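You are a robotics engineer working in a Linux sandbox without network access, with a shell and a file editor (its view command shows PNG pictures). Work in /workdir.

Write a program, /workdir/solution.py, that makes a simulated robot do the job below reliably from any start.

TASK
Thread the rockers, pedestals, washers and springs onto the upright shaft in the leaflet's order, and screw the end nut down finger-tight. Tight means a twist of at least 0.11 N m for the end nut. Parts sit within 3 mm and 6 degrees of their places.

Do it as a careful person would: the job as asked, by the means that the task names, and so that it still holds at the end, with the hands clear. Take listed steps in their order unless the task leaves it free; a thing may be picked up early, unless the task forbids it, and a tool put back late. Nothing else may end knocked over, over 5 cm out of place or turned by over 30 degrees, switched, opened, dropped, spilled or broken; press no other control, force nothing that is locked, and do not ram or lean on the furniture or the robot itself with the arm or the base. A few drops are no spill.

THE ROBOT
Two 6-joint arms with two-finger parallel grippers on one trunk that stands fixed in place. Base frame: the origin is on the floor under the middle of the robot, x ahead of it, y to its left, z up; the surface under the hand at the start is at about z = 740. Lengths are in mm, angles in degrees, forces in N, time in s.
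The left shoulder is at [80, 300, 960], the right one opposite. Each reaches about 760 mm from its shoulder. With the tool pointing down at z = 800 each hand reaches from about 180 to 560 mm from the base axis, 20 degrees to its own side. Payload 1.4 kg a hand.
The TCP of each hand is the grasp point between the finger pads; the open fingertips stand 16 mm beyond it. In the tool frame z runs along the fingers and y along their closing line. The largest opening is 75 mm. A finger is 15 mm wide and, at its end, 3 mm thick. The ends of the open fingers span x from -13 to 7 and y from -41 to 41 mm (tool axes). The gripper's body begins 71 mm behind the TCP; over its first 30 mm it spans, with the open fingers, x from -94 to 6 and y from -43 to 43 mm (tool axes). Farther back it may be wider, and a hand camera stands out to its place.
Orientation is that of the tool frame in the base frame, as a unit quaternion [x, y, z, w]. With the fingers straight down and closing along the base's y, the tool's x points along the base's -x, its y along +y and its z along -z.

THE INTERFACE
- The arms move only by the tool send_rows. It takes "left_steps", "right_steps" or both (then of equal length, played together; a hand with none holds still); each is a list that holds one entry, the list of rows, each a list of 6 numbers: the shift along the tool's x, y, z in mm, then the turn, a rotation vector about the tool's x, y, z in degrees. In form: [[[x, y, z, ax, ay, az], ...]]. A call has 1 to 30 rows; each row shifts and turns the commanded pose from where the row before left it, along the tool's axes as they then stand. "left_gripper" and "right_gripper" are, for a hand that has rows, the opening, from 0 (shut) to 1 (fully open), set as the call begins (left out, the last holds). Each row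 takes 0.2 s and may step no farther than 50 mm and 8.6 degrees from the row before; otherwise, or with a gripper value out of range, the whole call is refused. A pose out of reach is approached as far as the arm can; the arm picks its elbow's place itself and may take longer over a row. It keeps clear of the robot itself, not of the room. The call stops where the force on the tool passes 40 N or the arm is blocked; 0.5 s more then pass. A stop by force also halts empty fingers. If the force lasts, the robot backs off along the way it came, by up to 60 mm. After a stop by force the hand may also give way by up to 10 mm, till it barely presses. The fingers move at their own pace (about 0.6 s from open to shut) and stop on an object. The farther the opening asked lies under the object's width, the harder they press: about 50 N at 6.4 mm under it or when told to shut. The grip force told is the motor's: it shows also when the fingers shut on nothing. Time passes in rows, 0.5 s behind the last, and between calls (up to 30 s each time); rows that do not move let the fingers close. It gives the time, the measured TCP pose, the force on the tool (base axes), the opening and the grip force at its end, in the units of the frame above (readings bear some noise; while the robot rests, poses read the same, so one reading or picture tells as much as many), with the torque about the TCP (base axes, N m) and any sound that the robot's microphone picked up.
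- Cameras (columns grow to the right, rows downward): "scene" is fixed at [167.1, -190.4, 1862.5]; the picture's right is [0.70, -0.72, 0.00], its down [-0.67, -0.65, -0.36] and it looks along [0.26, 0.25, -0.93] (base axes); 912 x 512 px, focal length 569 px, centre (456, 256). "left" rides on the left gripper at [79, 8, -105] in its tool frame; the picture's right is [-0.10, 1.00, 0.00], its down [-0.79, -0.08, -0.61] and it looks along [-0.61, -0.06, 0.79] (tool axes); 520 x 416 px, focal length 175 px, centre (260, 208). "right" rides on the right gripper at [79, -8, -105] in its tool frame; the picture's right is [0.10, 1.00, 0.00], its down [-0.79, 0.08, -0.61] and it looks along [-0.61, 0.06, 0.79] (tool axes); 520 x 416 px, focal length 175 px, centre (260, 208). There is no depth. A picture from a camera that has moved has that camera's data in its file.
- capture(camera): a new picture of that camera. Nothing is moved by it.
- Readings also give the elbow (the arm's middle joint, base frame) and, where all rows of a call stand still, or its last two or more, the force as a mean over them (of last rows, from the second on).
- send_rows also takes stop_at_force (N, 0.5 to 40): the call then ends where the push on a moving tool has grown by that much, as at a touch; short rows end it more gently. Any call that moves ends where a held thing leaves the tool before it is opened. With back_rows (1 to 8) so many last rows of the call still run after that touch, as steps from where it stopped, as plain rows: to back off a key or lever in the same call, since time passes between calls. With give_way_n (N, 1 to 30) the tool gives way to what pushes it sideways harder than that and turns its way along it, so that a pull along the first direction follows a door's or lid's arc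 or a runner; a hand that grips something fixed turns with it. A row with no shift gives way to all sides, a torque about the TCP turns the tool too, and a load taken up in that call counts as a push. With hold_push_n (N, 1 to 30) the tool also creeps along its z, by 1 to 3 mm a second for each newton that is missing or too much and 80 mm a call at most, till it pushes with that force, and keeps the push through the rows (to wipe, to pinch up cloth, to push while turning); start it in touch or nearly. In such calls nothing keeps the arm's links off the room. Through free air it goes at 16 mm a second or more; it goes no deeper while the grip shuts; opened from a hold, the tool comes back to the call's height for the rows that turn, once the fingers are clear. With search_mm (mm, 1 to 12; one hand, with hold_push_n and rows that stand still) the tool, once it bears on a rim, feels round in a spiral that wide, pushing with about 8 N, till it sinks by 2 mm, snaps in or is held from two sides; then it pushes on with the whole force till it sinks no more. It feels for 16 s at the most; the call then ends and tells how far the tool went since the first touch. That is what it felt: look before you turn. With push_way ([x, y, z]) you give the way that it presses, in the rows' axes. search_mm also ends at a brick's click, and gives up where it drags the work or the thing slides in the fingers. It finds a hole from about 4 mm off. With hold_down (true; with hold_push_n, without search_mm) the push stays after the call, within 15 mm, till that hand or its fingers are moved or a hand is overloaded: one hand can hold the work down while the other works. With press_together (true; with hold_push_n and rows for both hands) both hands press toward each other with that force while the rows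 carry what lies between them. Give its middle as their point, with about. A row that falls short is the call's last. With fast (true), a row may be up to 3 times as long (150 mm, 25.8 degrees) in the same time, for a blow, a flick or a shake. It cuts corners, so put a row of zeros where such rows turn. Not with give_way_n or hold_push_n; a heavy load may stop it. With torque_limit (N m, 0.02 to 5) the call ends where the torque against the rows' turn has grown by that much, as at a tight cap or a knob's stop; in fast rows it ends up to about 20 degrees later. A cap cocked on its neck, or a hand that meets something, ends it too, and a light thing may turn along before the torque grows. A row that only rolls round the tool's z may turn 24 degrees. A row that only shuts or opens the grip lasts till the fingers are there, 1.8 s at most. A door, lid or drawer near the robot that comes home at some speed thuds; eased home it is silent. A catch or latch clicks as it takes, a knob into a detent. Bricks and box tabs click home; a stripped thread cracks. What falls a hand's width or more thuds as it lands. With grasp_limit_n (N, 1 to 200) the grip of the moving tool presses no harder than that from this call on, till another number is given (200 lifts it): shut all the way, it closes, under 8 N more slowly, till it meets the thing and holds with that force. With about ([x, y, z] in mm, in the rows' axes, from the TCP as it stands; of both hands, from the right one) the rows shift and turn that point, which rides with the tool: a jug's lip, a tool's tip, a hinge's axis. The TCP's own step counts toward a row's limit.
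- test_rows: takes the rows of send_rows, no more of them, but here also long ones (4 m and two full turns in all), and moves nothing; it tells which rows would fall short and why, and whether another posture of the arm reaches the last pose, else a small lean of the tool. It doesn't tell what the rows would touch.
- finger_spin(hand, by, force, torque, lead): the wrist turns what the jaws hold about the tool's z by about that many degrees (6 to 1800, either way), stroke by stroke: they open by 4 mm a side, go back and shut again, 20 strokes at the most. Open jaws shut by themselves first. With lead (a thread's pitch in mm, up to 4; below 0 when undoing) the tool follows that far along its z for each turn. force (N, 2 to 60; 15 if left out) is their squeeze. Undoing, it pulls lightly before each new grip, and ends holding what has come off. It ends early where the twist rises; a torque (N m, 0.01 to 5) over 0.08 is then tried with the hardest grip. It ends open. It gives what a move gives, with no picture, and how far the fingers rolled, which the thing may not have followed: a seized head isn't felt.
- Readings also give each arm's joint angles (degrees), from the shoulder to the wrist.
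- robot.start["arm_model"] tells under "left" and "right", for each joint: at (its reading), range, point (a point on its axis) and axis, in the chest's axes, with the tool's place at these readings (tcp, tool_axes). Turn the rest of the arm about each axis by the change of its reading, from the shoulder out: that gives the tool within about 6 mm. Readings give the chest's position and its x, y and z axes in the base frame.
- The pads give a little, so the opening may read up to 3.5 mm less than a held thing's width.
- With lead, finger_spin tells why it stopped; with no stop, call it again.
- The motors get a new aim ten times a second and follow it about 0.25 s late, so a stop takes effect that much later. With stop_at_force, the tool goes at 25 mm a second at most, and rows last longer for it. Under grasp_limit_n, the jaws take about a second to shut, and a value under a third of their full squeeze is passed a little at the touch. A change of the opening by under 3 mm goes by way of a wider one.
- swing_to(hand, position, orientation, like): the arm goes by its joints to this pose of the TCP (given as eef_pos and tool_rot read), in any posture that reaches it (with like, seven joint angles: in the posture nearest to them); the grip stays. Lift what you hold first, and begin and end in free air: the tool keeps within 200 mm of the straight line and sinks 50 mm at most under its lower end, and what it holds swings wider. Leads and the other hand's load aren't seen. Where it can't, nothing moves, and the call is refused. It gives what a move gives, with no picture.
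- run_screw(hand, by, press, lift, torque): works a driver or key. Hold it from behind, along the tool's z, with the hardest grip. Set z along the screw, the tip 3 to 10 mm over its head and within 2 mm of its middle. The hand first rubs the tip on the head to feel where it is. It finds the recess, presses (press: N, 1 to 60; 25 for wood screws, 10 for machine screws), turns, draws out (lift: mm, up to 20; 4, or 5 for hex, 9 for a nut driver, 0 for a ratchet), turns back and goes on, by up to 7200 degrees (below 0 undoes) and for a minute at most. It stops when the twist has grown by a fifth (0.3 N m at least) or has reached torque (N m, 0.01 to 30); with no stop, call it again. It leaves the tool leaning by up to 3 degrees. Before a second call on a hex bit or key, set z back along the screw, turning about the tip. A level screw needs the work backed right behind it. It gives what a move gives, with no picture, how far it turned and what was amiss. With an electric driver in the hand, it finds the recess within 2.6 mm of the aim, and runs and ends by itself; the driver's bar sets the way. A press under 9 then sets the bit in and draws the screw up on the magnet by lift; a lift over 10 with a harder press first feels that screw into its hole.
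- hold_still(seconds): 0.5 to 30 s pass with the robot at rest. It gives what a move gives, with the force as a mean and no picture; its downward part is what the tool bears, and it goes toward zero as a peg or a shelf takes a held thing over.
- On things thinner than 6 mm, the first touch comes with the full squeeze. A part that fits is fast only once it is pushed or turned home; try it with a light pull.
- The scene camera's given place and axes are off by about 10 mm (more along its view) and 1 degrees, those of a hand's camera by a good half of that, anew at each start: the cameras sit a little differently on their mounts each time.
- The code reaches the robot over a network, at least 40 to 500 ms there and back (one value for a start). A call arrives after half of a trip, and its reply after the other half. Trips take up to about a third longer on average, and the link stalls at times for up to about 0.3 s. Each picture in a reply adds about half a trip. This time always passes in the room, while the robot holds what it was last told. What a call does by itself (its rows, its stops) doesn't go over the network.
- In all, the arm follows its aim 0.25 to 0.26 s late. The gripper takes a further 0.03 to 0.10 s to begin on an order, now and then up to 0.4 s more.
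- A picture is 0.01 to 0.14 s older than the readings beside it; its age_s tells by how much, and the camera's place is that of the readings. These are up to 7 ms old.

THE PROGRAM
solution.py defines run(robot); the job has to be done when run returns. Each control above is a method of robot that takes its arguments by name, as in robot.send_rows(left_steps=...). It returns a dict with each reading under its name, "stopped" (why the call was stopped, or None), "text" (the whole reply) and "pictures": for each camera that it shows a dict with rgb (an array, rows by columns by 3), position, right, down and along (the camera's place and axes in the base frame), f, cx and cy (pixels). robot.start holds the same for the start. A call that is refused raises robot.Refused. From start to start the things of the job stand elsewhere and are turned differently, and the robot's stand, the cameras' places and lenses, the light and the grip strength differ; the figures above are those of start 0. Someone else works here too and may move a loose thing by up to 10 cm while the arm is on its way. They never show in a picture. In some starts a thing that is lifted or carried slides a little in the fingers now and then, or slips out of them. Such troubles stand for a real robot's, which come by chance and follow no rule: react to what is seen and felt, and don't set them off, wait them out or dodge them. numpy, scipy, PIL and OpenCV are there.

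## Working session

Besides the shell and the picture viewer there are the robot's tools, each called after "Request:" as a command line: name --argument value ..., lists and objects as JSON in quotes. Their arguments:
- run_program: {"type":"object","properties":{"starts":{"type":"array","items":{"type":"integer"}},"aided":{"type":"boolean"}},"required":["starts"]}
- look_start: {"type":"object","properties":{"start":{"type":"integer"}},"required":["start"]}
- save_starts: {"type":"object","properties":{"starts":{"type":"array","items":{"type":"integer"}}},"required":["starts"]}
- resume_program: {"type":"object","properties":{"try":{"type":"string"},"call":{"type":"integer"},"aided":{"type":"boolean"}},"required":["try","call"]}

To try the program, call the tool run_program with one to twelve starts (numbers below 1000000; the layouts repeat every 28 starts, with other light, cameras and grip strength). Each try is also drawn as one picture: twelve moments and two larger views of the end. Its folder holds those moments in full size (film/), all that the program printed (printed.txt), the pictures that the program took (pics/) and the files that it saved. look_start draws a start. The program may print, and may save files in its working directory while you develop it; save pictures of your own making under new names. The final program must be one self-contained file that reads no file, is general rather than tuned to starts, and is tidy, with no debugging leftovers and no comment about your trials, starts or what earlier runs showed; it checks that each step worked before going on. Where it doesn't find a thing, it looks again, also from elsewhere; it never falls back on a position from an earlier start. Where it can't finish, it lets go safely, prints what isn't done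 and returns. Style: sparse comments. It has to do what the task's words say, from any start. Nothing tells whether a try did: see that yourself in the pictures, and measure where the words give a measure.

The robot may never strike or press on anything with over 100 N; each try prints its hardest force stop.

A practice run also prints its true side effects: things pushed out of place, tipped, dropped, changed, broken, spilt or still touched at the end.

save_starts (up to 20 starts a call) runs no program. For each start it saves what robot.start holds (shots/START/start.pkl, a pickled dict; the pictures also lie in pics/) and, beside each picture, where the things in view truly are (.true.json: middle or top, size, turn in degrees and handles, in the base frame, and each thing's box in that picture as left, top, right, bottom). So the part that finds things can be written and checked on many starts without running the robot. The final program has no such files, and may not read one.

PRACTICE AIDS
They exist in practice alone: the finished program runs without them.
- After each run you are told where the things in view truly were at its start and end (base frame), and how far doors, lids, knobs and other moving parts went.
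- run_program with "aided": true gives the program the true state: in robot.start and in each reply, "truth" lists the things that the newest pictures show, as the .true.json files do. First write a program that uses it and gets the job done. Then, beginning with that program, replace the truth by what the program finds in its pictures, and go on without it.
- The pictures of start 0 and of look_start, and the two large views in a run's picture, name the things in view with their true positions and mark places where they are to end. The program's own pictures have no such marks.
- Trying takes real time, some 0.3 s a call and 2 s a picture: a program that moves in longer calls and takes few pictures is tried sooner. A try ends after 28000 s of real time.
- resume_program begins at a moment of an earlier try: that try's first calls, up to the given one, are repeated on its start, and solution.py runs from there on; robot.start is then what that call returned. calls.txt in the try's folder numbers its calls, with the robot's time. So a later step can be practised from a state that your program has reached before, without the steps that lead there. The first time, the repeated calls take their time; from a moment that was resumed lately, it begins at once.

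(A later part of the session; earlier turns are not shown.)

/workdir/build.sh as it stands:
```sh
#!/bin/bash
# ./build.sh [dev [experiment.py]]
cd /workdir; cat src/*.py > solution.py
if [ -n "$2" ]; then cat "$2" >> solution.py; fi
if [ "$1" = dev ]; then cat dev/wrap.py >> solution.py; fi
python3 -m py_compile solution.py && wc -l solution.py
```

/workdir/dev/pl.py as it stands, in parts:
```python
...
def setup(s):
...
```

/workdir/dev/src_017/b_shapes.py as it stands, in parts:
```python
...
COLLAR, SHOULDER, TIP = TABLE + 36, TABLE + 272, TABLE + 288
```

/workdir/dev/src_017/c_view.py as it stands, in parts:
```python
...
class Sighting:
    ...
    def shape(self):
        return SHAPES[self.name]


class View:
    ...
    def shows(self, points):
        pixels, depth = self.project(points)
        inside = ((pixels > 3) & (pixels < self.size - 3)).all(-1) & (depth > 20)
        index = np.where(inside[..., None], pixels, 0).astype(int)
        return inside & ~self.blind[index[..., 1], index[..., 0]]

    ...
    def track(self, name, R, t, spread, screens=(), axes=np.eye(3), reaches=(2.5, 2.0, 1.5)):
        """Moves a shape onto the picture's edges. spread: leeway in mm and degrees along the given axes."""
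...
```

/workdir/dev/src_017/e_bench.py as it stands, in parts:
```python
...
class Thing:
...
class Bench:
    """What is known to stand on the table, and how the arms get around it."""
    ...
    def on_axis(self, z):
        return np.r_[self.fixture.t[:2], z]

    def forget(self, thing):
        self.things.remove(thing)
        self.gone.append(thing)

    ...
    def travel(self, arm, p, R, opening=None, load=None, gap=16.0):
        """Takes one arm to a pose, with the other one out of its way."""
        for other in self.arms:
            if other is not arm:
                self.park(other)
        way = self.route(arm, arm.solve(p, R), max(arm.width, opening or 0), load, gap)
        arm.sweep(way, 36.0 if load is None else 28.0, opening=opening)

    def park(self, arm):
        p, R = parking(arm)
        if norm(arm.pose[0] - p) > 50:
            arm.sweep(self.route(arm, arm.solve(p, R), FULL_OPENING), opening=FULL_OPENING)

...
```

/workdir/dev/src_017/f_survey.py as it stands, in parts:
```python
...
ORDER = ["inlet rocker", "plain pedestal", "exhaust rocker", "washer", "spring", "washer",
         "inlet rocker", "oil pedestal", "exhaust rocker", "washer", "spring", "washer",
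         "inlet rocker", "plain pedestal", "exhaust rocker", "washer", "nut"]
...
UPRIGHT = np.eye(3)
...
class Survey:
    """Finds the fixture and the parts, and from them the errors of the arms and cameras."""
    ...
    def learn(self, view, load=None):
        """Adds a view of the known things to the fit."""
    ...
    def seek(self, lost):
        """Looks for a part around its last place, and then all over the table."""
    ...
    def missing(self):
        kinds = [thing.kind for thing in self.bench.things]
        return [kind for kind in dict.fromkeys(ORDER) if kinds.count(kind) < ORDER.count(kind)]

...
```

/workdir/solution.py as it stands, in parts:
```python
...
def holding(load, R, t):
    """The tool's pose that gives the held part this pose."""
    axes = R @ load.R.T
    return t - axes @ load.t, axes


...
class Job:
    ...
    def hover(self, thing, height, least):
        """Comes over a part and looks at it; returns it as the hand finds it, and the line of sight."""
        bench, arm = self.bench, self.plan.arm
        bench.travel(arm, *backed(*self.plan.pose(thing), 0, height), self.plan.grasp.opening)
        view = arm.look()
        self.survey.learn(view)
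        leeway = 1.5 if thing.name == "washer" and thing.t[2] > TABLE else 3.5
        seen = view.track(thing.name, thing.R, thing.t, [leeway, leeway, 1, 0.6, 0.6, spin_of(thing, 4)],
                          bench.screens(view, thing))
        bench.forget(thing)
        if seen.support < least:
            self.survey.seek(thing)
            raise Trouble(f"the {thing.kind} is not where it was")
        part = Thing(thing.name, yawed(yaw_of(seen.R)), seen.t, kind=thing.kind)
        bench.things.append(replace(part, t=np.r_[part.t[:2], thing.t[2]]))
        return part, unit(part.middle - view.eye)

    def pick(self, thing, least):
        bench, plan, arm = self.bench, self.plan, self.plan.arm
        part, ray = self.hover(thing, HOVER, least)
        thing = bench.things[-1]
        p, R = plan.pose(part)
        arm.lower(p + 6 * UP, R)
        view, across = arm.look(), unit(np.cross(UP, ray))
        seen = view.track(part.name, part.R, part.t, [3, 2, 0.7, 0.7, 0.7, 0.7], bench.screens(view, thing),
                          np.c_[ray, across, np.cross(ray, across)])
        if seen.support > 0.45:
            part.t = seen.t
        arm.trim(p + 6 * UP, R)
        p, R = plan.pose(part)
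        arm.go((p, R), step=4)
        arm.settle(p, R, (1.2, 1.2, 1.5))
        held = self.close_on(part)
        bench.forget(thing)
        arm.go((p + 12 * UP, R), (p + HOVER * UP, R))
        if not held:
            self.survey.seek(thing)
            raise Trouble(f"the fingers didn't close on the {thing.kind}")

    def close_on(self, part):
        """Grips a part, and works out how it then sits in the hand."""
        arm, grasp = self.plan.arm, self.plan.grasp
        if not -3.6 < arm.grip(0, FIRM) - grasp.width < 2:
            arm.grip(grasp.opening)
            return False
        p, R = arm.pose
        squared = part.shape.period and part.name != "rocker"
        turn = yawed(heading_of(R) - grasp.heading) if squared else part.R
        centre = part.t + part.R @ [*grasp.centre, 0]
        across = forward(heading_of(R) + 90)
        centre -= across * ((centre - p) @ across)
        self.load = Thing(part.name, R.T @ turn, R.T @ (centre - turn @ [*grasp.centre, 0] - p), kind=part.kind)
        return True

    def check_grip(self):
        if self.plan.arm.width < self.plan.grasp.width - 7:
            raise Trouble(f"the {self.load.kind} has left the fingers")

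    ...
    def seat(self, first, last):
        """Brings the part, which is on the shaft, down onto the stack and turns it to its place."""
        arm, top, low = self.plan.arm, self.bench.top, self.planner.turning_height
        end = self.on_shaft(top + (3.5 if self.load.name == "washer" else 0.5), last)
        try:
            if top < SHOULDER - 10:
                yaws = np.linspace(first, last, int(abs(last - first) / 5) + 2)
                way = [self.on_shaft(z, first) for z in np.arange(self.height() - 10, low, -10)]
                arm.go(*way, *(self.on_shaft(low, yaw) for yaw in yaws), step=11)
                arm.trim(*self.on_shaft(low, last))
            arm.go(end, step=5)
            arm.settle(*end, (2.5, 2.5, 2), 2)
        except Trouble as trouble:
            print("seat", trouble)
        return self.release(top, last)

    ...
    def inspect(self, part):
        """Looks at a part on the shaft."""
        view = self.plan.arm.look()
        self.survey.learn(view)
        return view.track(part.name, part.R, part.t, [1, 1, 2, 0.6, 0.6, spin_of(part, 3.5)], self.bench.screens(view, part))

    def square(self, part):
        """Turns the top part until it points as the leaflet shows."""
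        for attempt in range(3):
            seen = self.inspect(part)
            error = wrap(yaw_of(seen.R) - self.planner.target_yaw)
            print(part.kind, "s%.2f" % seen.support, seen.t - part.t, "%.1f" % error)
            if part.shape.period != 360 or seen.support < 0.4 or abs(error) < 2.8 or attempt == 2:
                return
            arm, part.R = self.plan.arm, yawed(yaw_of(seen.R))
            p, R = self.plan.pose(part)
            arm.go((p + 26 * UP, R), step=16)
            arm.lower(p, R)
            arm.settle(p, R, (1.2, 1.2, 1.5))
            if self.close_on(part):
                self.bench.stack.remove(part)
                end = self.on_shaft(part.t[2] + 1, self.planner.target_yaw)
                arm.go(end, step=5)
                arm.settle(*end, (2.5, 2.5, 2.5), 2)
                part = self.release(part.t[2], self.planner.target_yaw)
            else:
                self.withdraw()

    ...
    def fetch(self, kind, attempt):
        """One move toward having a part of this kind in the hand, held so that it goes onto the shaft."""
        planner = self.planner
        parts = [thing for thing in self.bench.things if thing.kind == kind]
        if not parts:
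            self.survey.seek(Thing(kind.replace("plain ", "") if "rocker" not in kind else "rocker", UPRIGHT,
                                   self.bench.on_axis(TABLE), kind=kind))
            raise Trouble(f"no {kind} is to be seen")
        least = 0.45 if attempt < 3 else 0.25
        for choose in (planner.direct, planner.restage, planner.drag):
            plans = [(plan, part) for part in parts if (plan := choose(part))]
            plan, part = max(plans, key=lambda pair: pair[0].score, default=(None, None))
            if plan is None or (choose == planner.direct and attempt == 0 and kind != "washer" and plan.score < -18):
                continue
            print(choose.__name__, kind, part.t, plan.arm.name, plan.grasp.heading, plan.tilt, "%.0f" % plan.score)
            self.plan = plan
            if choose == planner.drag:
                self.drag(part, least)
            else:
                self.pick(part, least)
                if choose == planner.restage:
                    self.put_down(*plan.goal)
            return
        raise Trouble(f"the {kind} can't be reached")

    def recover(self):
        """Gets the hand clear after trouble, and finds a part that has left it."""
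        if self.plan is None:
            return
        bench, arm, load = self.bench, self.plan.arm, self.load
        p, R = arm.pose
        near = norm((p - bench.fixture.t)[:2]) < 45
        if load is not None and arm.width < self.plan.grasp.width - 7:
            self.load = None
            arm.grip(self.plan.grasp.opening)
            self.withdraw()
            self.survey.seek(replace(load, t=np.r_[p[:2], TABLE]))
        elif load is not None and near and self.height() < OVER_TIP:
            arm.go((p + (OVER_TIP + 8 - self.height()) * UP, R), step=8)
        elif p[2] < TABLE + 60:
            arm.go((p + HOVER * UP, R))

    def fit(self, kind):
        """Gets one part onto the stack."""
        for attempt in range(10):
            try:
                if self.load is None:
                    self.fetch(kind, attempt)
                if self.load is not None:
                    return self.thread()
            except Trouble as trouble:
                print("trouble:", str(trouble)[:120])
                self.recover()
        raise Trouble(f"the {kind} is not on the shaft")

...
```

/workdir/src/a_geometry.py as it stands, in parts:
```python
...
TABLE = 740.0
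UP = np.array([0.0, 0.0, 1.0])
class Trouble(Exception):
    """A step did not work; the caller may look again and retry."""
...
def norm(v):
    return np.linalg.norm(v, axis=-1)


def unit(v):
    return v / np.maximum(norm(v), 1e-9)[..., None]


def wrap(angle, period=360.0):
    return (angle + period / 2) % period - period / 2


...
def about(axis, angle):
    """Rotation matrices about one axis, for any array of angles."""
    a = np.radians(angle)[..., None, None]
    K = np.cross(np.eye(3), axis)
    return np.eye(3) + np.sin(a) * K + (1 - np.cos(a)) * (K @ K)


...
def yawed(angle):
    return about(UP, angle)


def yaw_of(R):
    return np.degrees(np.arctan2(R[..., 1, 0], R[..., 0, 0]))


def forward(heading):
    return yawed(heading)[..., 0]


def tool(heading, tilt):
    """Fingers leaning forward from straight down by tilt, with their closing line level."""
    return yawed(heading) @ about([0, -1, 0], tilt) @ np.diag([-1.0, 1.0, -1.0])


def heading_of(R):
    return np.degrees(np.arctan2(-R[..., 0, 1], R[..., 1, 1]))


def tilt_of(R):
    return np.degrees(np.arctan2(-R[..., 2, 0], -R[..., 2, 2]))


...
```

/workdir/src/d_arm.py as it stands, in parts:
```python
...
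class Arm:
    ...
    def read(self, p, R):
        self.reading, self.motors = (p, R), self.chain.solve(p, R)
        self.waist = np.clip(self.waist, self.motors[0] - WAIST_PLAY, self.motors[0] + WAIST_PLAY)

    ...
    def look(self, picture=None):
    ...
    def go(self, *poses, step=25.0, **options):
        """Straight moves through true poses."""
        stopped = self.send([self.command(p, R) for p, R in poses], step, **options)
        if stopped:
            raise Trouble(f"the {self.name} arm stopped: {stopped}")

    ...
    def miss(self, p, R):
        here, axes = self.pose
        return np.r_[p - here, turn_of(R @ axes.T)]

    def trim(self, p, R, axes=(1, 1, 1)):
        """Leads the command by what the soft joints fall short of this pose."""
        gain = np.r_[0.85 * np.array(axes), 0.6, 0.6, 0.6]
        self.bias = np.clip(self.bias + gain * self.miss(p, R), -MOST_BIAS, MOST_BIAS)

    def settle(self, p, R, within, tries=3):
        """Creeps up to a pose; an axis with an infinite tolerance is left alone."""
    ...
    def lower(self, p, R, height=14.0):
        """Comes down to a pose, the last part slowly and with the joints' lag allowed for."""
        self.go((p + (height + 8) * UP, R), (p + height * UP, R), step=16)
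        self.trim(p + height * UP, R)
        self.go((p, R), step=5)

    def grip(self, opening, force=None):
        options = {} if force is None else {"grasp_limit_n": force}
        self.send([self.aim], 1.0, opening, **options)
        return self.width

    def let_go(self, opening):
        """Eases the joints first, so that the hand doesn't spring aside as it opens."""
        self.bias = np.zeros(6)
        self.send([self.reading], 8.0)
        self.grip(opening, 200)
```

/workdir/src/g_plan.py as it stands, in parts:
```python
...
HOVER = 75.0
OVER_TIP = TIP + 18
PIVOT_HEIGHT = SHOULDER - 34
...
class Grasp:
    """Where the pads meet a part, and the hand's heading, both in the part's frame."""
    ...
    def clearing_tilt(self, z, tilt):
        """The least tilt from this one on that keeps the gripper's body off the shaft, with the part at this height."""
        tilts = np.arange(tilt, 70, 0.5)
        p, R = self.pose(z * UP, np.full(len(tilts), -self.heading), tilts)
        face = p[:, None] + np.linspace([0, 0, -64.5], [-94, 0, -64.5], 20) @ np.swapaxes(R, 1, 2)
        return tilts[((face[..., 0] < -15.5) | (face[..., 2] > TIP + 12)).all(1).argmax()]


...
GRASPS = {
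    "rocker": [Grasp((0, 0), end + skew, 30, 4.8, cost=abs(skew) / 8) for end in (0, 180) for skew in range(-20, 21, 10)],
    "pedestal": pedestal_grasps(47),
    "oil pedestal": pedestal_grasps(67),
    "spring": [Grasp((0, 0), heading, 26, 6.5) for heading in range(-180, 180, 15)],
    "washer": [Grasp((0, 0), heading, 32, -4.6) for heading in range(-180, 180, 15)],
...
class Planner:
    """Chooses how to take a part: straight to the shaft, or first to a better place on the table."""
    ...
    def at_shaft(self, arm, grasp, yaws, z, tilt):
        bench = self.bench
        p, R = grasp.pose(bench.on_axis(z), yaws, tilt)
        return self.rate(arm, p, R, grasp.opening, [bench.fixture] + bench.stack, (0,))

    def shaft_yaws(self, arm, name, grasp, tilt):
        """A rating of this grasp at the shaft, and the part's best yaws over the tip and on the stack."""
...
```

View /tmp/a.png

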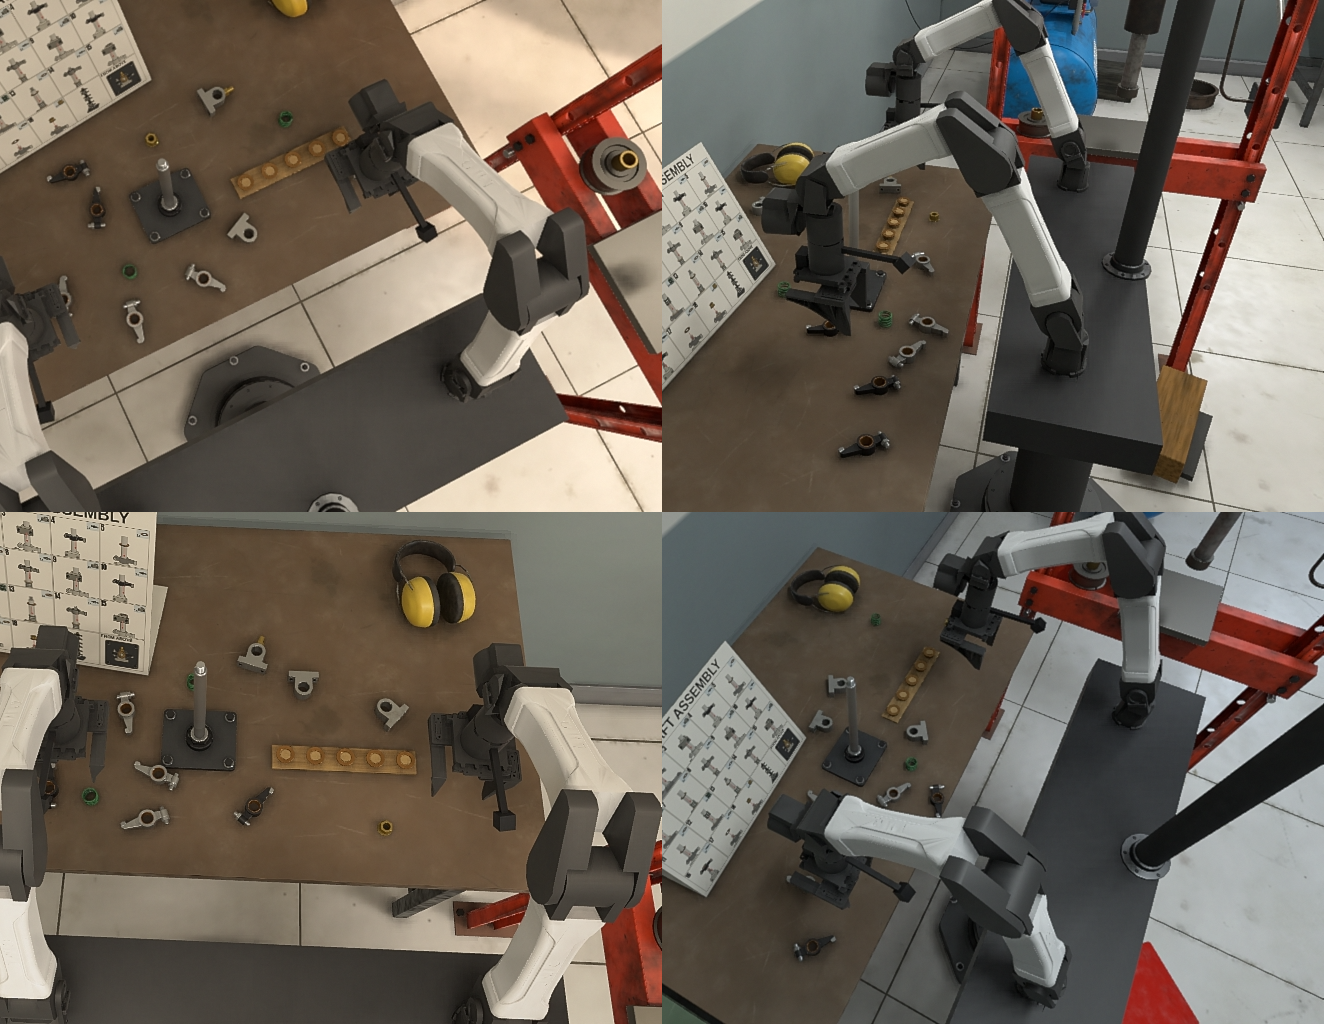

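```bash
cd /workdir && export OMP_NUM_THREADS=1; cat > /tmp/far.py <<'E'
exec(open('/workdir/dev/pl.py').read().split("if __name__")[0])
for s in range(28):
    b=setup(s); print(s,'fix',b.fixture.t[:2],[(x.kind[:5],*x.t[:2].round().astype(int).tolist(),int(yaw_of(x.R))) for x in b.things if x.t[0]>630 or abs(x.t[1])>450])
a=b.arms[1]; print(a.chain.range, a.chain.at, a.chain.point, a.chain.tcp, a.chain.wrist)
E
python3 /tmp/far.py
```

```text
0 fix [470.  55.] [('plain', 641, -73, 3), ('oil p', 741, -174, -156)]
1 fix [470.   5.] []
2 fix [470. 105.] [('inlet', 378, 517, 124), ('plain', 645, 11, -122)]
3 fix [570.   5.] [('exhau', 713, 150, 88), ('oil p', 728, -175, -176)]
4 fix [520.   5.] [('sprin', 646, -78, 0), ('sprin', 669, -269, 0), ('plain', 637, 26, -165)]
5 fix [570. -45.] [('oil p', 646, -448, 55), ('exhau', 654, -203, -113), ('plain', 668, -313, -113)]
6 fix [520. 105.] [('inlet', 622, 452, 111), ('plain', 711, 147, -104)]
7 fix [470.  55.] [('plain', 777, -182, -35)]
8 fix [470. -45.] [('plain', 566, -453, 68), ('oil p', 713, -276, 171)]
9 fix [520.   5.] [('plain', 648, -206, 17), ('inlet', 635, 185, -151), ('plain', 642, -334, -93)]
10 fix [470.   5.] [('plain', 640, -332, -23), ('oil p', 644, -209, 165)]
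11 fix [470.   5.] []
12 fix [470. -45.] [('plain', 436, -497, 34)]
13 fix [520. 105.] [('exhau', 649, 368, 97), ('sprin', 668, -168, 0), ('sprin', 642, -5, 0)]
14 fix [470.  55.] [('oil p', 663, -228, -14)]
15 fix [470.  55.] []
16 fix [520.  55.] [('plain', 635, -82, -169)]
17 fix [520. 105.] [('oil p', 693, 8, -107), ('exhau', 432, 478, -167)]
18 fix [470. 155.] [('sprin', 639, -37, 0), ('inlet', 393, 456, 32), ('oil p', 634, 97, 135)]
19 fix [520.   5.] []
20 fix [520.   5.] [('inlet', 646, -41, 87)]
21 fix [470. -45.] [('sprin', 654, -369, 0), ('plain', 654, -51, -90)]
22 fix [470.  55.] [('plain', 656, -313, -93), ('sprin', 710, -156, 0), ('oil p', 670, -40, -143)]
23 fix [470.   5.] []
24 fix [520. -95.] [('washe', 495, -454, 0), ('sprin', 722, -220, 0), ('oil p', 642, -446, -149)]
25 fix [520. 105.] [('plain', 633, 154, 123), ('oil p', 642, -95, 173), ('plain', 689, -190, 18), ('exhau', 450, 477, 62)]
26 fix [470.  55.] [('plain', 641, -106, 110)]
27 fix [570.   5.] [('plain', 671, -35, 95), ('sprin', 725, -396, 0), ('oil p', 696, -155, 122)]
[[-148.  173.]
 [ -88.  118.]
 [   2.  175.]
 [ -88.   88.]
 [   2.  178.]
 [-118.  118.]] [-0.1 27.2 93.2 59.9 90.3 -0.2] [[  60.  -300.   919. ]
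 [  80.  -300.   959.9]
 [ 200.6 -300.4 1194.8]
 [ 442.3 -301.  1122.6]
 [ 481.4 -301.1 1048.4]
 [ 441.7 -301.2 1013.3]] [ 397.1 -301.8  882.5] [ 441.9 -301.  1048.6]
```

```bash
cd /workdir && cat > src/h_job.py <<'E'


# ---------------------------------------------------------------- handling parts

FIRM, SNUG, LIGHT = 50.0, 25.0, 11.0
FREE = np.inf


def holding(load, R, t):
    """The tool's pose that gives the held part this pose."""
    axes = R @ load.R.T
    return t - axes @ load.t, axes


def backed(p, R, back, up):
    return p - back * forward(heading_of(R)) + up * UP, R


def spin_of(thing, leeway):
    return leeway if thing.shape.period else 0.0


class Handler:
    """Takes parts from the table, carries them and puts them down."""

    def __init__(self, robot):
        self.bench = Bench(robot)
        self.survey, self.planner = Survey(self.bench), Planner(self.bench)
        self.plan = self.load = None

    @property
    def arm(self):
        return self.plan.arm

    @property
    def carried(self):
        """Where the held part is, by the arm's readings."""
        p, R = self.arm.pose
        return p + R @ self.load.t

    def hover(self, thing, height, least):
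        """Comes over a part and corrects its place by a picture."""
        bench, arm = self.bench, self.arm
        bench.travel(arm, *backed(*self.plan.pose(thing), 0, height), self.plan.grasp.opening)
        view = arm.look()
        self.survey.learn(view)
        leeway = 1.5 if thing.t[2] > TABLE else 3.5
        seen = view.track(thing.name, thing.R, thing.t, [leeway, leeway, 1, 0.6, 0.6, spin_of(thing, 4)],
                          bench.screens(view, thing))
        bench.forget(thing)
        if seen.support < least:
            self.survey.seek(thing)
            raise Trouble(f"the {thing.kind} is not where it was")
        # One low picture tells the distance less well than all the earlier ones.
        ray = unit((seen.t - view.eye) * [1, 1, 0])
        spot = seen.t - ray * np.clip((seen.t - thing.t) @ ray, -5, 5) * (1 if thing.sightings else 0.5)
        bench.things.append(Thing(thing.name, yawed(yaw_of(seen.R)), np.r_[spot[:2], thing.t[2]], kind=thing.kind))
        return bench.things[-1]

    def pick(self, thing, least):
        part = self.hover(thing, HOVER, least)
        p, R = self.plan.pose(part)
        self.arm.lower(p, R)
        self.arm.settle(p, R, (1.3, 1.3, 1.5))
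        held = self.close_on(part)
        self.bench.forget(part)
        self.arm.go((p + 12 * UP, R), (p + HOVER * UP, R))
        if not held:
            self.survey.seek(part)
            raise Trouble(f"the fingers didn't close on the {thing.kind}")
        self.check_grip()

    def close_on(self, part):
        """Grips a part, and works out how it then sits in the hand."""
        arm, grasp = self.arm, self.plan.grasp
        if not -3.6 < arm.grip(0, FIRM) - grasp.width < 2:
            arm.grip(grasp.opening)
            return False
        p, R = arm.pose
        squared = part.shape.period and part.name != "rocker"
        turn = yawed(heading_of(R) - grasp.heading) if squared else part.R
        centre = part.t + part.R @ [*grasp.centre, 0]
        across = forward(heading_of(R) + 90)
        centre -= across * ((centre - p) @ across)
        self.load = Thing(part.name, R.T @ turn, R.T @ (centre - turn @ [*grasp.centre, 0] - p), kind=part.kind)
        return True

    @property
    def empty(self):
        return self.arm.width < self.plan.grasp.width - 7

    def check_grip(self):
        if self.empty:
            raise Trouble(f"the {self.load.kind} has left the fingers")

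    def check_load(self, view):
        """Measures how the part sits in the fingers, and whether it has slid."""
        self.check_grip()
        load, (p, R) = self.load, view.tool
        firm, slid = (view.track(load.name, R @ load.R, p + R @ load.t, spread, axes=yawed(heading_of(R)))
                      for spread in ([0.3, 0.8, 0.7, 0.3, 0.5, spin_of(load, 2.5)], [1.5, 1, 3.5, 1, 5, spin_of(load, 3.5)]))
        seen = slid if slid.support > firm.support + 0.12 else firm
        if seen.support > 0.45:
            load.R, load.t = R.T @ seen.R, R.T @ (seen.t - p)

    def put_down(self, spot, yaw):
        arm, load = self.arm, self.load
        self.bench.travel(arm, *backed(*holding(load, yawed(yaw), spot), 0, HOVER), load=load)
        self.check_load(arm.look())
        p, R = holding(load, yawed(yaw), spot)
        arm.lower(p, R)
        arm.settle(p, R, (FREE, FREE, 1.5), 2)
        self.check_grip()
        self.bench.things.append(replace(load, R=yawed(yaw_of(arm.pose[1] @ load.R)), t=np.r_[self.carried[:2], TABLE]))
        self.load = None
        arm.let_go(self.plan.grasp.opening)
        p, R = arm.pose
        arm.go((p + 25 * UP, R), (p + HOVER * UP, R))

    def drag(self, thing, least):
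        plan, arm = self.plan, self.arm
        part = self.hover(thing, 45, least)
        p, R = plan.pose(part)
        p = p + (0.11 * plan.tilt - 14 * np.sin(np.radians(plan.tilt)) + 6) * forward(heading_of(R))
        arm.lower(p + 14 * UP, R, 8)
        arm.settle(p + 14 * UP, R, (1, 1, 2))
        self.bench.forget(part)
        arm.go((p, R), step=5)
        arm.go((p + plan.goal, R), step=10)
        moved = replace(part, t=part.t + (arm.pose[0] - p) * [1, 1, 0])
        arm.go((p + plan.goal + 25 * UP, R), (p + plan.goal + HOVER * UP, R))
        self.survey.seek(moved)

    def fetch(self, kind, attempt):
        """One move toward having a part of this kind in the hand, held so that it goes onto the shaft."""
        planner = self.planner
        parts = [thing for thing in self.bench.things if thing.kind == kind]
        if not parts:
            self.survey.seek(Thing(kind.replace("plain ", "") if "rocker" not in kind else "rocker", UPRIGHT,
                                   self.bench.on_axis(TABLE), kind=kind))
            raise Trouble(f"no {kind} is to be seen")
        least = 0.42 if attempt < 3 else 0.25
        for choose in (planner.direct, planner.restage, planner.drag):
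            plans = [(plan, part) for part in parts if (plan := choose(part))]
            plan, part = max(plans, key=lambda pair: pair[0].score, default=(None, None))
            if plan is None or (choose == planner.direct and attempt == 0 and kind != "washer" and plan.score < -18):
                continue
            print(choose.__name__, kind, part.t, plan.arm.name, plan.grasp.heading, plan.tilt, "%.0f" % plan.score)
            self.plan = plan
            if choose == planner.drag:
                self.drag(part, least)
            else:
                self.pick(part, least)
                if choose == planner.restage:
                    self.put_down(*plan.goal)
            return
        raise Trouble(f"the {kind} can't be reached")


# ---------------------------------------------------------------- the job

PITCH = 1.5


class Job(Handler):
    """Threads the parts onto the shaft and screws the nut down."""

    def __init__(self, robot):
        super().__init__(robot)
        self.shift = np.zeros(3)

    def on_shaft(self, z, yaw, aside=0.0):
        """The tool's pose with the held part on the shaft's line, as far as the hand has seen or felt that line."""
        return holding(self.load, yawed(yaw), self.bench.on_axis(z) + self.shift + aside)

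    def ways(self, yaw):
        """Ahead of the hand and to its left."""
        return yawed(yaw + self.plan.grasp.heading).T[:2]

    def sight_tip(self, view, load=None):
        """How far the shaft's tip shows from where it should."""
        fixture = self.bench.fixture
        seen = view.track("fixture", fixture.R, fixture.t, [3, 3, 2, 0.3, 0.3, 0.5], self.bench.screens(view, fixture, load))
        return (seen.t + (TIP - TABLE) * seen.R[:, 2] - self.bench.on_axis(TIP)) * (seen.support > 0.4)

    def touch(self, z, yaw, aside):
        """Pushes the held part sideways; returns how far from the shaft's line it gets."""
        self.arm.go(self.on_shaft(z, yaw, aside), step=7)
        self.check_grip()
        return (self.carried - self.bench.on_axis(z) - self.shift) @ unit(aside)

    def feel(self, z, yaw, reach):
        """Touches the shaft with the bore from four sides and aims at the middle; returns the play."""
        plays = []
        for way in self.ways(yaw):
            one, other = (self.touch(z, yaw, side * reach * way) for side in (1, -1))
            plays.append(one + other)
            print("  feel %.1f %.1f z%.1f" % (one, other, self.carried[2]))
            if plays[-1] < 1.15 * reach:
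                self.shift = self.shift + way * (one - other) / 2
        return max(plays)

    def centre(self, z, yaw):
        self.arm.go(self.on_shaft(z, yaw), step=6)
        self.arm.settle(*self.on_shaft(z, yaw), (0.8, 0.8, FREE))

    def come_over(self, yaw):
        """Carries the part to just over the tip."""
        arm, self.shift = self.arm, np.zeros(3)
        self.bench.travel(arm, *backed(*self.on_shaft(OVER_TIP + 6, yaw), 55, 0), load=self.load)
        view, across = arm.look(), self.ways(yaw)[1]
        self.survey.learn(view, self.load)
        self.check_load(view)
        self.shift = across * (self.sight_tip(view, self.load) @ across)
        print("  seen", self.ways(yaw) @ self.shift)
        arm.go(self.on_shaft(OVER_TIP + 6, yaw), self.on_shaft(TIP + 14, yaw), step=20)
        arm.settle(*self.on_shaft(TIP + 14, yaw), (1.2, 1.2, FREE), 2)
        self.check_grip()

    def pass_shoulder(self, yaw):
        """Lowers the bore around the thin tip, centres it by touch and takes it past the shoulder."""
        arm, z = self.arm, SHOULDER + 6
        passed = max(SHOULDER - 5.5, self.bench.top + 3)
        for _ in range(4):
            arm.go(self.on_shaft(z, yaw), step=6)
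            print("  low %.1f" % self.carried[2])
            play = self.feel(z, yaw, 13)
            if play < 15:
                self.centre(z, yaw)
                arm.go(self.on_shaft(SHOULDER - 14, yaw), step=5)
                self.check_grip()
                print("  press %.1f" % self.carried[2], self.ways(yaw) @ self.shift, self.shift)
                if self.carried[2] < passed:
                    return
                arm.go(self.on_shaft(z + 8, yaw), step=8)
        raise Trouble(f"the {self.load.kind} doesn't go onto the shaft")

    def pivot(self, yaw):
        """Leans the hand back about the pads, with the part on the shaft, so that its body clears the shaft."""
        arm, load, plan = self.arm, self.load, self.plan
        steep = plan.grasp.clearing_tilt(self.bench.top, plan.tilt)
        if steep > plan.tilt:
            arm.go(self.on_shaft(PIVOT_HEIGHT, yaw), step=10)
            arm.grip(0, LIGHT)
            p, R = self.on_shaft(PIVOT_HEIGHT, yaw)
            pads, turn = R.T @ (self.bench.on_axis(PIVOT_HEIGHT + 0.6 * load.shape.height) + self.shift - p), steep - tilt_of(R)
            for _ in range(5):
                swing = about(np.array([0.0, 1.0, 0.0]), turn / 5)
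                load.R, load.t = swing @ load.R, pads + swing @ (load.t - pads)
                path = [self.on_shaft(PIVOT_HEIGHT, yaw)] if _ == 0 else path + [self.on_shaft(PIVOT_HEIGHT, yaw)]
            arm.go(*path)
            arm.settle(*path[-1], (FREE, FREE, FREE), 2)
            self.plan = replace(plan, tilt=steep)
            print("  pivot %.1f %.1f" % (steep, tilt_of(arm.pose[1])))

    def slide_down(self, first, last):
        """Brings the part down the shaft onto the stack, and turns it to its place on the way."""
        arm, top, low = self.arm, self.bench.top, self.planner.turning_height
        end = top + (5 if self.load.name == "washer" else 0.5)
        self.pivot(first)
        if top < SHOULDER - 10:
            way = [self.on_shaft(z, first) for z in np.arange(self.carried[2] - 10, low, -12)]
            arm.go(*way, *(self.on_shaft(low, yaw) for yaw in np.linspace(first, last, int(abs(last - first) / 5) + 2)))
            arm.trim(*self.on_shaft(low, last), (0, 0, 1))
            arm.go(self.on_shaft(end, last), step=5)
            arm.settle(*self.on_shaft(end, last), (FREE, FREE, 3), 2)
        print("  seat %.1f" % (self.carried[2] - top))

    def release(self, z, yaw):
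        part, self.load = replace(self.load, R=yawed(yaw), t=self.bench.on_axis(z)), None
        self.bench.stack.append(part)
        self.arm.let_go(self.plan.grasp.opening + 8)
        self.withdraw()
        return part

    def withdraw(self):
        p, R = self.arm.pose
        self.arm.go((p + 12 * UP, R), (p + 26 * UP, R), backed(p, R, 55, 40), backed(p, R, 60, 80), step=20)

    def thread(self):
        """Takes the held part over the tip and leaves it on the stack."""
        plan = self.plan
        first, last = self.planner.shaft_yaws(plan.arm, self.load.name, plan.grasp, plan.tilt)[1]
        self.come_over(first)
        if self.load.name == "nut":
            self.set_nut(first)
            return self.release(TIP - 6, first)
        self.pass_shoulder(first)
        try:
            self.slide_down(first, last)
        except Trouble as trouble:
            print("trouble: seat", trouble)
        return self.release(self.bench.top, last)

    def inspect(self, part, yaws=(0,)):
        """Looks at a part on the shaft."""
        view = self.arm.look()
        self.survey.learn(view)
        screens = self.bench.screens(view, part)
        return max((view.track(part.name, yawed(yaw) @ part.R, part.t, [1, 1, 1.5, 0.5, 0.5, spin_of(part, 2.5)], screens)
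                    for yaw in yaws), key=lambda seen: seen.support)

    def square(self, part):
        """Turns the top part until it points as the leaflet shows."""
        target = self.planner.target_yaw
        for attempt in range(4):
            seen = self.inspect(part, np.arange(-32, 33, 8) if part.shape.period else (0,))
            error = wrap(yaw_of(seen.R) - target)
            print(part.kind, "s%.2f" % seen.support, seen.t - part.t, "%.1f" % error)
            if not part.shape.period or seen.support < 0.35 or abs(error) < 2.8 or attempt == 3:
                return
            arm, part.R, self.shift = self.arm, yawed(yaw_of(seen.R)), np.zeros(3)
            across = self.ways(target)[1]
            self.shift = across * ((seen.t - part.t) @ across)
            p, R = self.plan.pose(replace(part, t=part.t + self.shift))
            arm.go(backed(p, R, 55, 40), (p + 26 * UP, R), step=20)
            arm.lower(p, R)
            arm.settle(p, R, (1.3, 1.3, 1.5))
            if self.close_on(replace(part, t=part.t + self.shift)):
                self.bench.stack.remove(part)
                end = self.on_shaft(part.t[2] + 1, target)
                arm.go(end, step=5)
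                arm.settle(*end, (FREE, FREE, FREE), 2)
                part = self.release(part.t[2], target)
            else:
                self.withdraw()

    def set_nut(self, yaw):
        """Finds the tip by touching it with the nut's flange, and lowers the nut over it."""
        arm, ahead = self.arm, self.ways(yaw)[0]
        arm.go(self.on_shaft(TIP + 14, yaw, -32 * ahead), self.on_shaft(TIP - 11, yaw, -32 * ahead), step=12)
        arm.settle(*self.on_shaft(TIP - 11, yaw, -32 * ahead), (1, 1, 2))
        gap = self.touch(TIP - 11, yaw, -10 * ahead)
        print("  flange %.1f z%.1f" % (gap, self.carried[2]))
        arm.go(self.on_shaft(TIP - 11, yaw, -30 * ahead), self.on_shaft(TIP + 16, yaw, -30 * ahead), step=12)
        if abs(gap - 18.9) < 5.5:
            self.shift = self.shift + (18.9 - gap) * ahead
        for hop in ([0, 0], [-2, 0], [2, 0], [0, 1.8], [0, -1.8], [-4, 0], [4, 0]):
            aside = hop @ self.ways(yaw)
            arm.go(self.on_shaft(TIP + 14, yaw, aside), self.on_shaft(TIP + 6, yaw, aside), step=10)
            arm.settle(*self.on_shaft(TIP + 6, yaw, aside), (0.6, 0.6, FREE))
            arm.go(self.on_shaft(TIP - 14, yaw, aside), step=4)
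            print("  hop", hop, "%.1f" % self.carried[2], self.shift)
            if self.feel(TIP - 14, yaw, 7) < 4.5:
                return self.centre(TIP - 12, yaw)
        raise Trouble("the nut doesn't go onto the tip")

    def nut_height(self, z, heading):
        """The nut's underside by a picture, measured against the shaft."""
        view = self.arm.look()
        nut = Thing("nut", view.tool[1].T @ yawed(heading), view.tool[1].T @ (self.bench.on_axis(z) - view.tool[0]))
        offset = self.sight_tip(view, nut)
        seen = view.track("nut", yawed(heading), self.bench.on_axis(z) + offset, [1, 1, 2.5, 0.5, 0.5, 5])
        print("  nut s%.2f" % seen.support, "%.1f" % z, seen.t - offset - self.bench.on_axis(0), offset)
        return seen.t[2] - offset[2] if seen.support > 0.4 else None

    def screw(self, nut):
        bench, arm = self.bench, self.arm
        grasp, tilt = Grasp((0, 0), 0, 19, 5.6), 56
        middles = arm.side * np.arange(-70.0, 11, 5)
        rating = np.min([self.planner.at_shaft(arm, grasp, middles + turn, TIP - 6, tilt) for turn in (-32, 32)], 0)
        start, z = middles[rating.argmax()] + 30, nut.t[2]

        def pose(heading, down=0.0):
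            return grasp.pose(bench.on_axis(z - down) + self.shift, heading, tilt)

        def arc(a, b, down=0.0):
            return [pose(heading, down) for heading in np.linspace(a, b, int(abs(a - b) / 8) + 2)[1:]]

        def stroke(heading, force, parts, down=0.0):
            """Turns the nut on; returns the heading at which it forces the jaws apart, if it does."""
            shut, turns = arm.grip(0, force), np.linspace(heading, start - 60, parts + 1)
            widths = [shut]
            for a, b in zip(turns, turns[1:]):
                arm.go(*arc(a, b, down))
                widths.append(arm.width)
                if arm.width > 20:
                    break
            print("  stroke", force, widths, "%.1f" % z, self.arm.miss(*pose(b))[:3])
            arm.grip(36)
            arm.go(*arc(b, start))
            return max(widths[1:]) > 20

        heading = start - (start - yaw_of(nut.R)) % 60
        bench.travel(arm, *backed(*pose(heading), 50, 26), 36)
        arm.go(backed(*pose(heading), 0, 26))
        arm.lower(*pose(heading))
        for count in range(60):
            arm.settle(*pose(heading), (2, 2, 1.5), 2)
            if count % 5 == 0:
                z = max(self.nut_height(z, heading) or z, SHOULDER)
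                arm.settle(*pose(heading), (2, 2, 1.5), 2)
            stuck = stroke(heading, 9.0, 2 if z > SHOULDER + 2 else 4, 4 * (count < 6))
            z, heading = max(z - PITCH / 6, SHOULDER), start
            if stuck and z < SHOULDER + 2.5:
                break
        for _ in range(4):
            arm.settle(*pose(start), (2, 2, 1.5), 2)
            if stroke(start, SNUG, 5):
                break
        self.nut_height(z, start)
        arm.grip(45, 200)
        self.withdraw()

    def recover(self):
        """Gets the hand clear after trouble, and finds a part that has left it."""
        if self.plan is None:
            return
        bench, arm, load = self.bench, self.arm, self.load
        p, R = arm.pose
        near = norm((p - bench.fixture.t)[:2]) < 45
        if load is not None and self.empty:
            self.load = None
            arm.grip(self.plan.grasp.opening)
            self.withdraw()
            self.survey.seek(replace(load, t=np.r_[p[:2], TABLE]))
        elif load is not None and near and self.carried[2] < OVER_TIP:
            arm.go((p + (OVER_TIP + 8 - self.carried[2]) * UP, R), step=8)
        elif p[2] < TABLE + 60:
            arm.go((p + HOVER * UP, R))

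    def fit(self, kind):
        """Gets one part onto the stack."""
        for attempt in range(10):
            try:
                if self.load is None:
                    self.fetch(kind, attempt)
                if self.load is not None:
                    return self.thread()
            except Trouble as trouble:
                print("trouble:", str(trouble)[:120])
                self.recover()
        raise Trouble(f"the {kind} is not on the shaft")

    def run(self):
        self.survey.run()
        print("missing", self.survey.missing())
        for kind in ORDER:
            part = self.fit(kind)
            if kind == "nut":
                self.screw(part)
            else:
                self.square(part)
        for arm in self.bench.arms:
            self.bench.park(arm)
E
export OMP_NUM_THREADS=1; python3 - <<'E'
exec(open('/workdir/dev/lib.py').read())
# sign check of the pivot
g=GRASPS['rocker'][2]; p,R=g.pose(np.array([500.,0,978]),20.,48.)
load=Thing('rocker',R.T@yawed(20.),R.T@(np.array([500.,0,978])-p))
pads=R.T@(np.array([500.,0,978+10.8])-p); sw=about(np.array([0,1.,0]),12.5)
load.R,load.t=sw@load.R,pads+sw@(load.t-pads)
p2,R2=holding(load,yawed(20.),np.array([500.,0,978])); print(tilt_of(R2),p2,g.pose(np.array([500.,0,978]),20.,60.5)[0])
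E
```

```text
60.5 [493.6  -2.3 995.3] [493.7  -2.3 994.9]
```

```bash
cd /workdir && cat > dev/exp2.py <<'E'


def _run(self):
    self.survey.run()
    for arm in self.bench.arms: arm.astray = True
    for kind in ("inlet rocker", "washer", "spring", "nut"):
        part = self.fit(kind)
        self.screw(part) if kind == "nut" else self.square(part)
Job.run = _run
E
./build.sh dev dev/exp2.py
```

```text
1895 solution.py
```

Request:
run_program --starts '[11,1,15,19]' --aided true

```text
start 11: the program ran to its end; ended at 583 s after 381 calls; force stops 0; side effects: none; picture: runs/018_start11/film.png
truly, at the start (base frame, mm): inlet rocker middle [529.0, 287.0, 749.0], turned 44.0 degrees; plain pedestal middle [552.0, -96.0, 751.0], turned 6.0 degrees; exhaust rocker middle [319.0, 202.0, 749.0], turned -118.0 degrees; thrust washer middle [445.0, -354.0, 757.0], turned -90.0 degrees; spacer spring middle [533.0, -215.0, 752.0], turned -105.0 degrees; thrust washer middle [445.0, -302.0, 757.0], turned -90.0 degrees; inlet rocker middle [351.0, 87.0, 749.0], turned 171.0 degrees; oil-feed pedestal middle [332.0, -175.0, 751.0], turned 152.0 degrees; exhaust rocker middle [444.0, 144.0, 749.0], turned -66.0 degrees; thrust washer middle [445.0, -250.0, 757.0], turned -90.0 degrees; spacer spring middle [275.0, -42.0, 752.0], turned 124.0 degrees; thrust washer middle [445.0, -198.0, 757.0], turned -90.0 degrees; inlet rocker middle [345.0, -8.0, 749.0], turned 117.0 degrees; plain pedestal middle [359.0, -307.0, 751.0], turned -172.0 degrees; exhaust rocker middle [339.0, 319.0, 749.0], turned 113.0 degrees; thrust washer middle [445.0, -146.0, 757.0], turned -90.0 degrees
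truly, at the end (base frame, mm): inlet rocker middle [529.0, 287.0, 749.0], turned 44.0 degrees; plain pedestal middle [552.0, -96.0, 751.0], turned 6.0 degrees; exhaust rocker middle [319.0, 202.0, 749.0], turned -118.0 degrees; thrust washer middle [445.0, -354.0, 757.0], turned -90.0 degrees; spacer spring middle [470.0, 6.0, 809.0], turned -112.0 degrees; thrust washer middle [470.0, 5.0, 795.0], turned -80.0 degrees; inlet rocker middle [472.0, 1.0, 785.0], turned -90.0 degrees; oil-feed pedestal middle [332.0, -175.0, 751.0], turned 152.0 degrees; exhaust rocker middle [444.0, 144.0, 749.0], turned -66.0 degrees; thrust washer middle [445.0, -250.0, 757.0], turned -90.0 degrees; spacer spring middle [275.0, -42.0, 752.0], turned 124.0 degrees; thrust washer middle [445.0, -198.0, 757.0], turned -90.0 degrees; inlet rocker middle [345.0, -8.0, 749.0], turned 117.0 degrees; plain pedestal middle [359.0, -307.0, 751.0], turned -172.0 degrees; exhaust rocker middle [339.0, 319.0, 749.0], turned 113.0 degrees; thrust washer middle [445.0, -146.0, 757.0], turned -90.0 degrees
calls 381 cpu 53 stack 4 troubles 0

start 1: the program ran to its end; ended at 823 s after 449 calls; force stops 0; side effects: none; picture: runs/018_start1/film.png
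truly, at the start (base frame, mm): inlet rocker middle [313.0, 38.0, 749.0], turned -106.0 degrees; plain pedestal middle [625.0, -300.0, 751.0], turned 93.0 degrees; exhaust rocker middle [545.0, 50.0, 749.0], turned 92.0 degrees; thrust washer middle [445.0, -354.0, 757.0], turned -90.0 degrees; spacer spring middle [590.0, -156.0, 752.0], turned -126.0 degrees; thrust washer middle [445.0, -302.0, 757.0], turned -90.0 degrees; inlet rocker middle [357.0, 357.0, 749.0], turned -77.0 degrees; oil-feed pedestal middle [309.0, -309.0, 751.0], turned 119.0 degrees; exhaust rocker middle [425.0, 147.0, 749.0], turned 155.0 degrees; thrust washer middle [445.0, -250.0, 757.0], turned -90.0 degrees; spacer spring middle [296.0, -186.0, 752.0], turned -39.0 degrees; thrust washer middle [445.0, -198.0, 757.0], turned -90.0 degrees; inlet rocker middle [575.0, 173.0, 749.0], turned 75.0 degrees; plain pedestal middle [565.0, -80.0, 751.0], turned 18.0 degrees; exhaust rocker middle [443.0, 243.0, 749.0], turned -63.0 degrees; thrust washer middle [445.0, -146.0, 757.0], turned -90.0 degrees
truly, at the end (base frame, mm): inlet rocker middle [472.0, 0.0, 785.0], turned -93.0 degrees; plain pedestal middle [625.0, -300.0, 751.0], turned 93.0 degrees; exhaust rocker middle [545.0, 50.0, 749.0], turned 92.0 degrees; thrust washer middle [445.0, -354.0, 757.0], turned -90.0 degrees; spacer spring middle [470.0, 6.0, 809.0], turned -96.0 degrees; thrust washer middle [445.0, -302.0, 757.0], turned -90.0 degrees; inlet rocker middle [357.0, 357.0, 749.0], turned -77.0 degrees; oil-feed pedestal middle [309.0, -309.0, 751.0], turned 119.0 degrees; exhaust rocker middle [425.0, 147.0, 749.0], turned 155.0 degrees; thrust washer middle [445.0, -250.0, 757.0], turned -90.0 degrees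; spacer spring middle [296.0, -186.0, 752.0], turned -39.0 degrees; thrust washer middle [470.0, 5.0, 795.0], turned 55.0 degrees; inlet rocker middle [575.0, 173.0, 749.0], turned 75.0 degrees; plain pedestal middle [565.0, -80.0, 751.0], turned 18.0 degrees; exhaust rocker middle [443.0, 243.0, 749.0], turned -63.0 degrees; thrust washer middle [445.0, -146.0, 757.0], turned -90.0 degrees
calls 449 cpu 147 stack 4 troubles 0

start 15: the program ran to its end; ended at 985 s after 669 calls; force stops 0; side effects: none; picture: runs/018_start15/film.png
truly, at the start (base frame, mm): inlet rocker middle [497.0, 450.0, 749.0], turned 107.0 degrees; plain pedestal middle [600.0, -253.0, 751.0], turned -14.0 degrees; exhaust rocker middle [536.0, 238.0, 749.0], turned -164.0 degrees; thrust washer middle [445.0, -304.0, 757.0], turned -90.0 degrees; spacer spring middle [583.0, 80.0, 752.0], turned 177.0 degrees; thrust washer middle [445.0, -252.0, 757.0], turned -90.0 degrees; inlet rocker middle [524.0, 334.0, 749.0], turned 9.0 degrees; oil-feed pedestal middle [346.0, -27.0, 751.0], turned -56.0 degrees; exhaust rocker middle [580.0, -127.0, 749.0], turned 99.0 degrees; thrust washer middle [445.0, -200.0, 757.0], turned -90.0 degrees; spacer spring middle [503.0, -222.0, 752.0], turned 166.0 degrees; thrust washer middle [445.0, -148.0, 757.0], turned -90.0 degrees; inlet rocker middle [375.0, 228.0, 749.0], turned -88.0 degrees; plain pedestal middle [348.0, 70.0, 751.0], turned 31.0 degrees; exhaust rocker middle [406.0, 359.0, 749.0], turned 164.0 degrees; thrust washer middle [445.0, -96.0, 757.0], turned -90.0 degrees
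truly, at the end (base frame, mm): inlet rocker middle [497.0, 450.0, 749.0], turned 107.0 degrees; plain pedestal middle [600.0, -253.0, 751.0], turned -14.0 degrees; exhaust rocker middle [536.0, 238.0, 749.0], turned -164.0 degrees; thrust washer middle [445.0, -252.0, 757.0], turned -90.0 degrees; oil-feed pedestal middle [346.0, -27.0, 751.0], turned -56.0 degrees; thrust washer middle [445.0, -200.0, 757.0], turned -90.0 degrees; spacer spring middle [503.0, -222.0, 752.0], turned 166.0 degrees; thrust washer middle [445.0, -148.0, 757.0], turned -90.0 degrees; inlet rocker middle [375.0, 228.0, 749.0], turned -88.0 degrees; plain pedestal middle [348.0, 70.0, 751.0], turned 31.0 degrees; exhaust rocker middle [406.0, 359.0, 749.0], turned 164.0 degrees; thrust washer middle [445.0, -96.0, 757.0], turned -90.0 degrees; end nut middle [794.0, -39.0, 747.0], turned -156.0 degrees; leaflet middle [717.0, 306.0, 873.0], turned -89.0 degrees
e Trouble(f"the {self.name} arm stopped: {stopped}")
<run_path>.Trouble: the right arm stopped: stopped in row 2 (right hand): the held thing left the tool; the commanded pose is now the measured one

calls 669 cpu 54 stack 4 troubles 5

start 19: the program ran to its end; ended at 651 s after 422 calls; force stops 0; side effects: none; picture: runs/018_start19/film.png
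truly, at the start (base frame, mm): inlet rocker middle [616.0, 142.0, 749.0], turned -50.0 degrees; plain pedestal middle [409.0, -237.0, 751.0], turned 156.0 degrees; exhaust rocker middle [347.0, 287.0, 749.0], turned 48.0 degrees; thrust washer middle [495.0, -354.0, 757.0], turned -90.0 degrees; spacer spring middle [436.0, -114.0, 752.0], turned -3.0 degrees; thrust washer middle [495.0, -302.0, 757.0], turned -90.0 degrees; inlet rocker middle [608.0, 270.0, 749.0], turned 157.0 degrees; oil-feed pedestal middle [349.0, -145.0, 751.0], turned -153.0 degrees; exhaust rocker middle [472.0, 168.0, 749.0], turned -109.0 degrees; thrust washer middle [495.0, -250.0, 757.0], turned -90.0 degrees; spacer spring middle [438.0, -427.0, 752.0], turned 33.0 degrees; thrust washer middle [496.0, -197.0, 757.0], turned -93.0 degrees; inlet rocker middle [342.0, 107.0, 749.0], turned 45.0 degrees; plain pedestal middle [623.0, -103.0, 751.0], turned -15.0 degrees; exhaust rocker middle [418.0, 412.0, 749.0], turned 130.0 degrees; thrust washer middle [495.0, -146.0, 757.0], turned -90.0 degrees
truly, at the end (base frame, mm): inlet rocker middle [616.0, 142.0, 749.0], turned -50.0 degrees; plain pedestal middle [409.0, -237.0, 751.0], turned 156.0 degrees; exhaust rocker middle [347.0, 287.0, 749.0], turned 48.0 degrees; spacer spring middle [436.0, -114.0, 752.0], turned -3.0 degrees; thrust washer middle [495.0, -302.0, 757.0], turned -90.0 degrees; inlet rocker middle [608.0, 270.0, 749.0], turned 157.0 degrees; oil-feed pedestal middle [349.0, -145.0, 751.0], turned -153.0 degrees; exhaust rocker middle [472.0, 168.0, 749.0], turned -109.0 degrees; thrust washer middle [495.0, -250.0, 757.0], turned -90.0 degrees; thrust washer middle [496.0, -197.0, 757.0], turned -93.0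 degrees; inlet rocker middle [522.0, 0.0, 785.0], turned -88.0 degrees; plain pedestal middle [623.0, -103.0, 751.0], turned -15.0 degrees; exhaust rocker middle [418.0, 412.0, 749.0], turned 130.0 degrees; thrust washer middle [495.0, -146.0, 757.0], turned -90.0 degrees; end nut middle [520.0, 5.0, 1019.0], turned -94.0 degrees; idler pulley middle [213.0, -760.0, 820.0], turned -90.0 degrees
truly, parts that move: bronze bush slides from 0 (shut) to 24 (open) mm: 0 at the start, 0 to 0 on the way, 0 at the end
calls 422 cpu 46 stack 4 troubles 0
```

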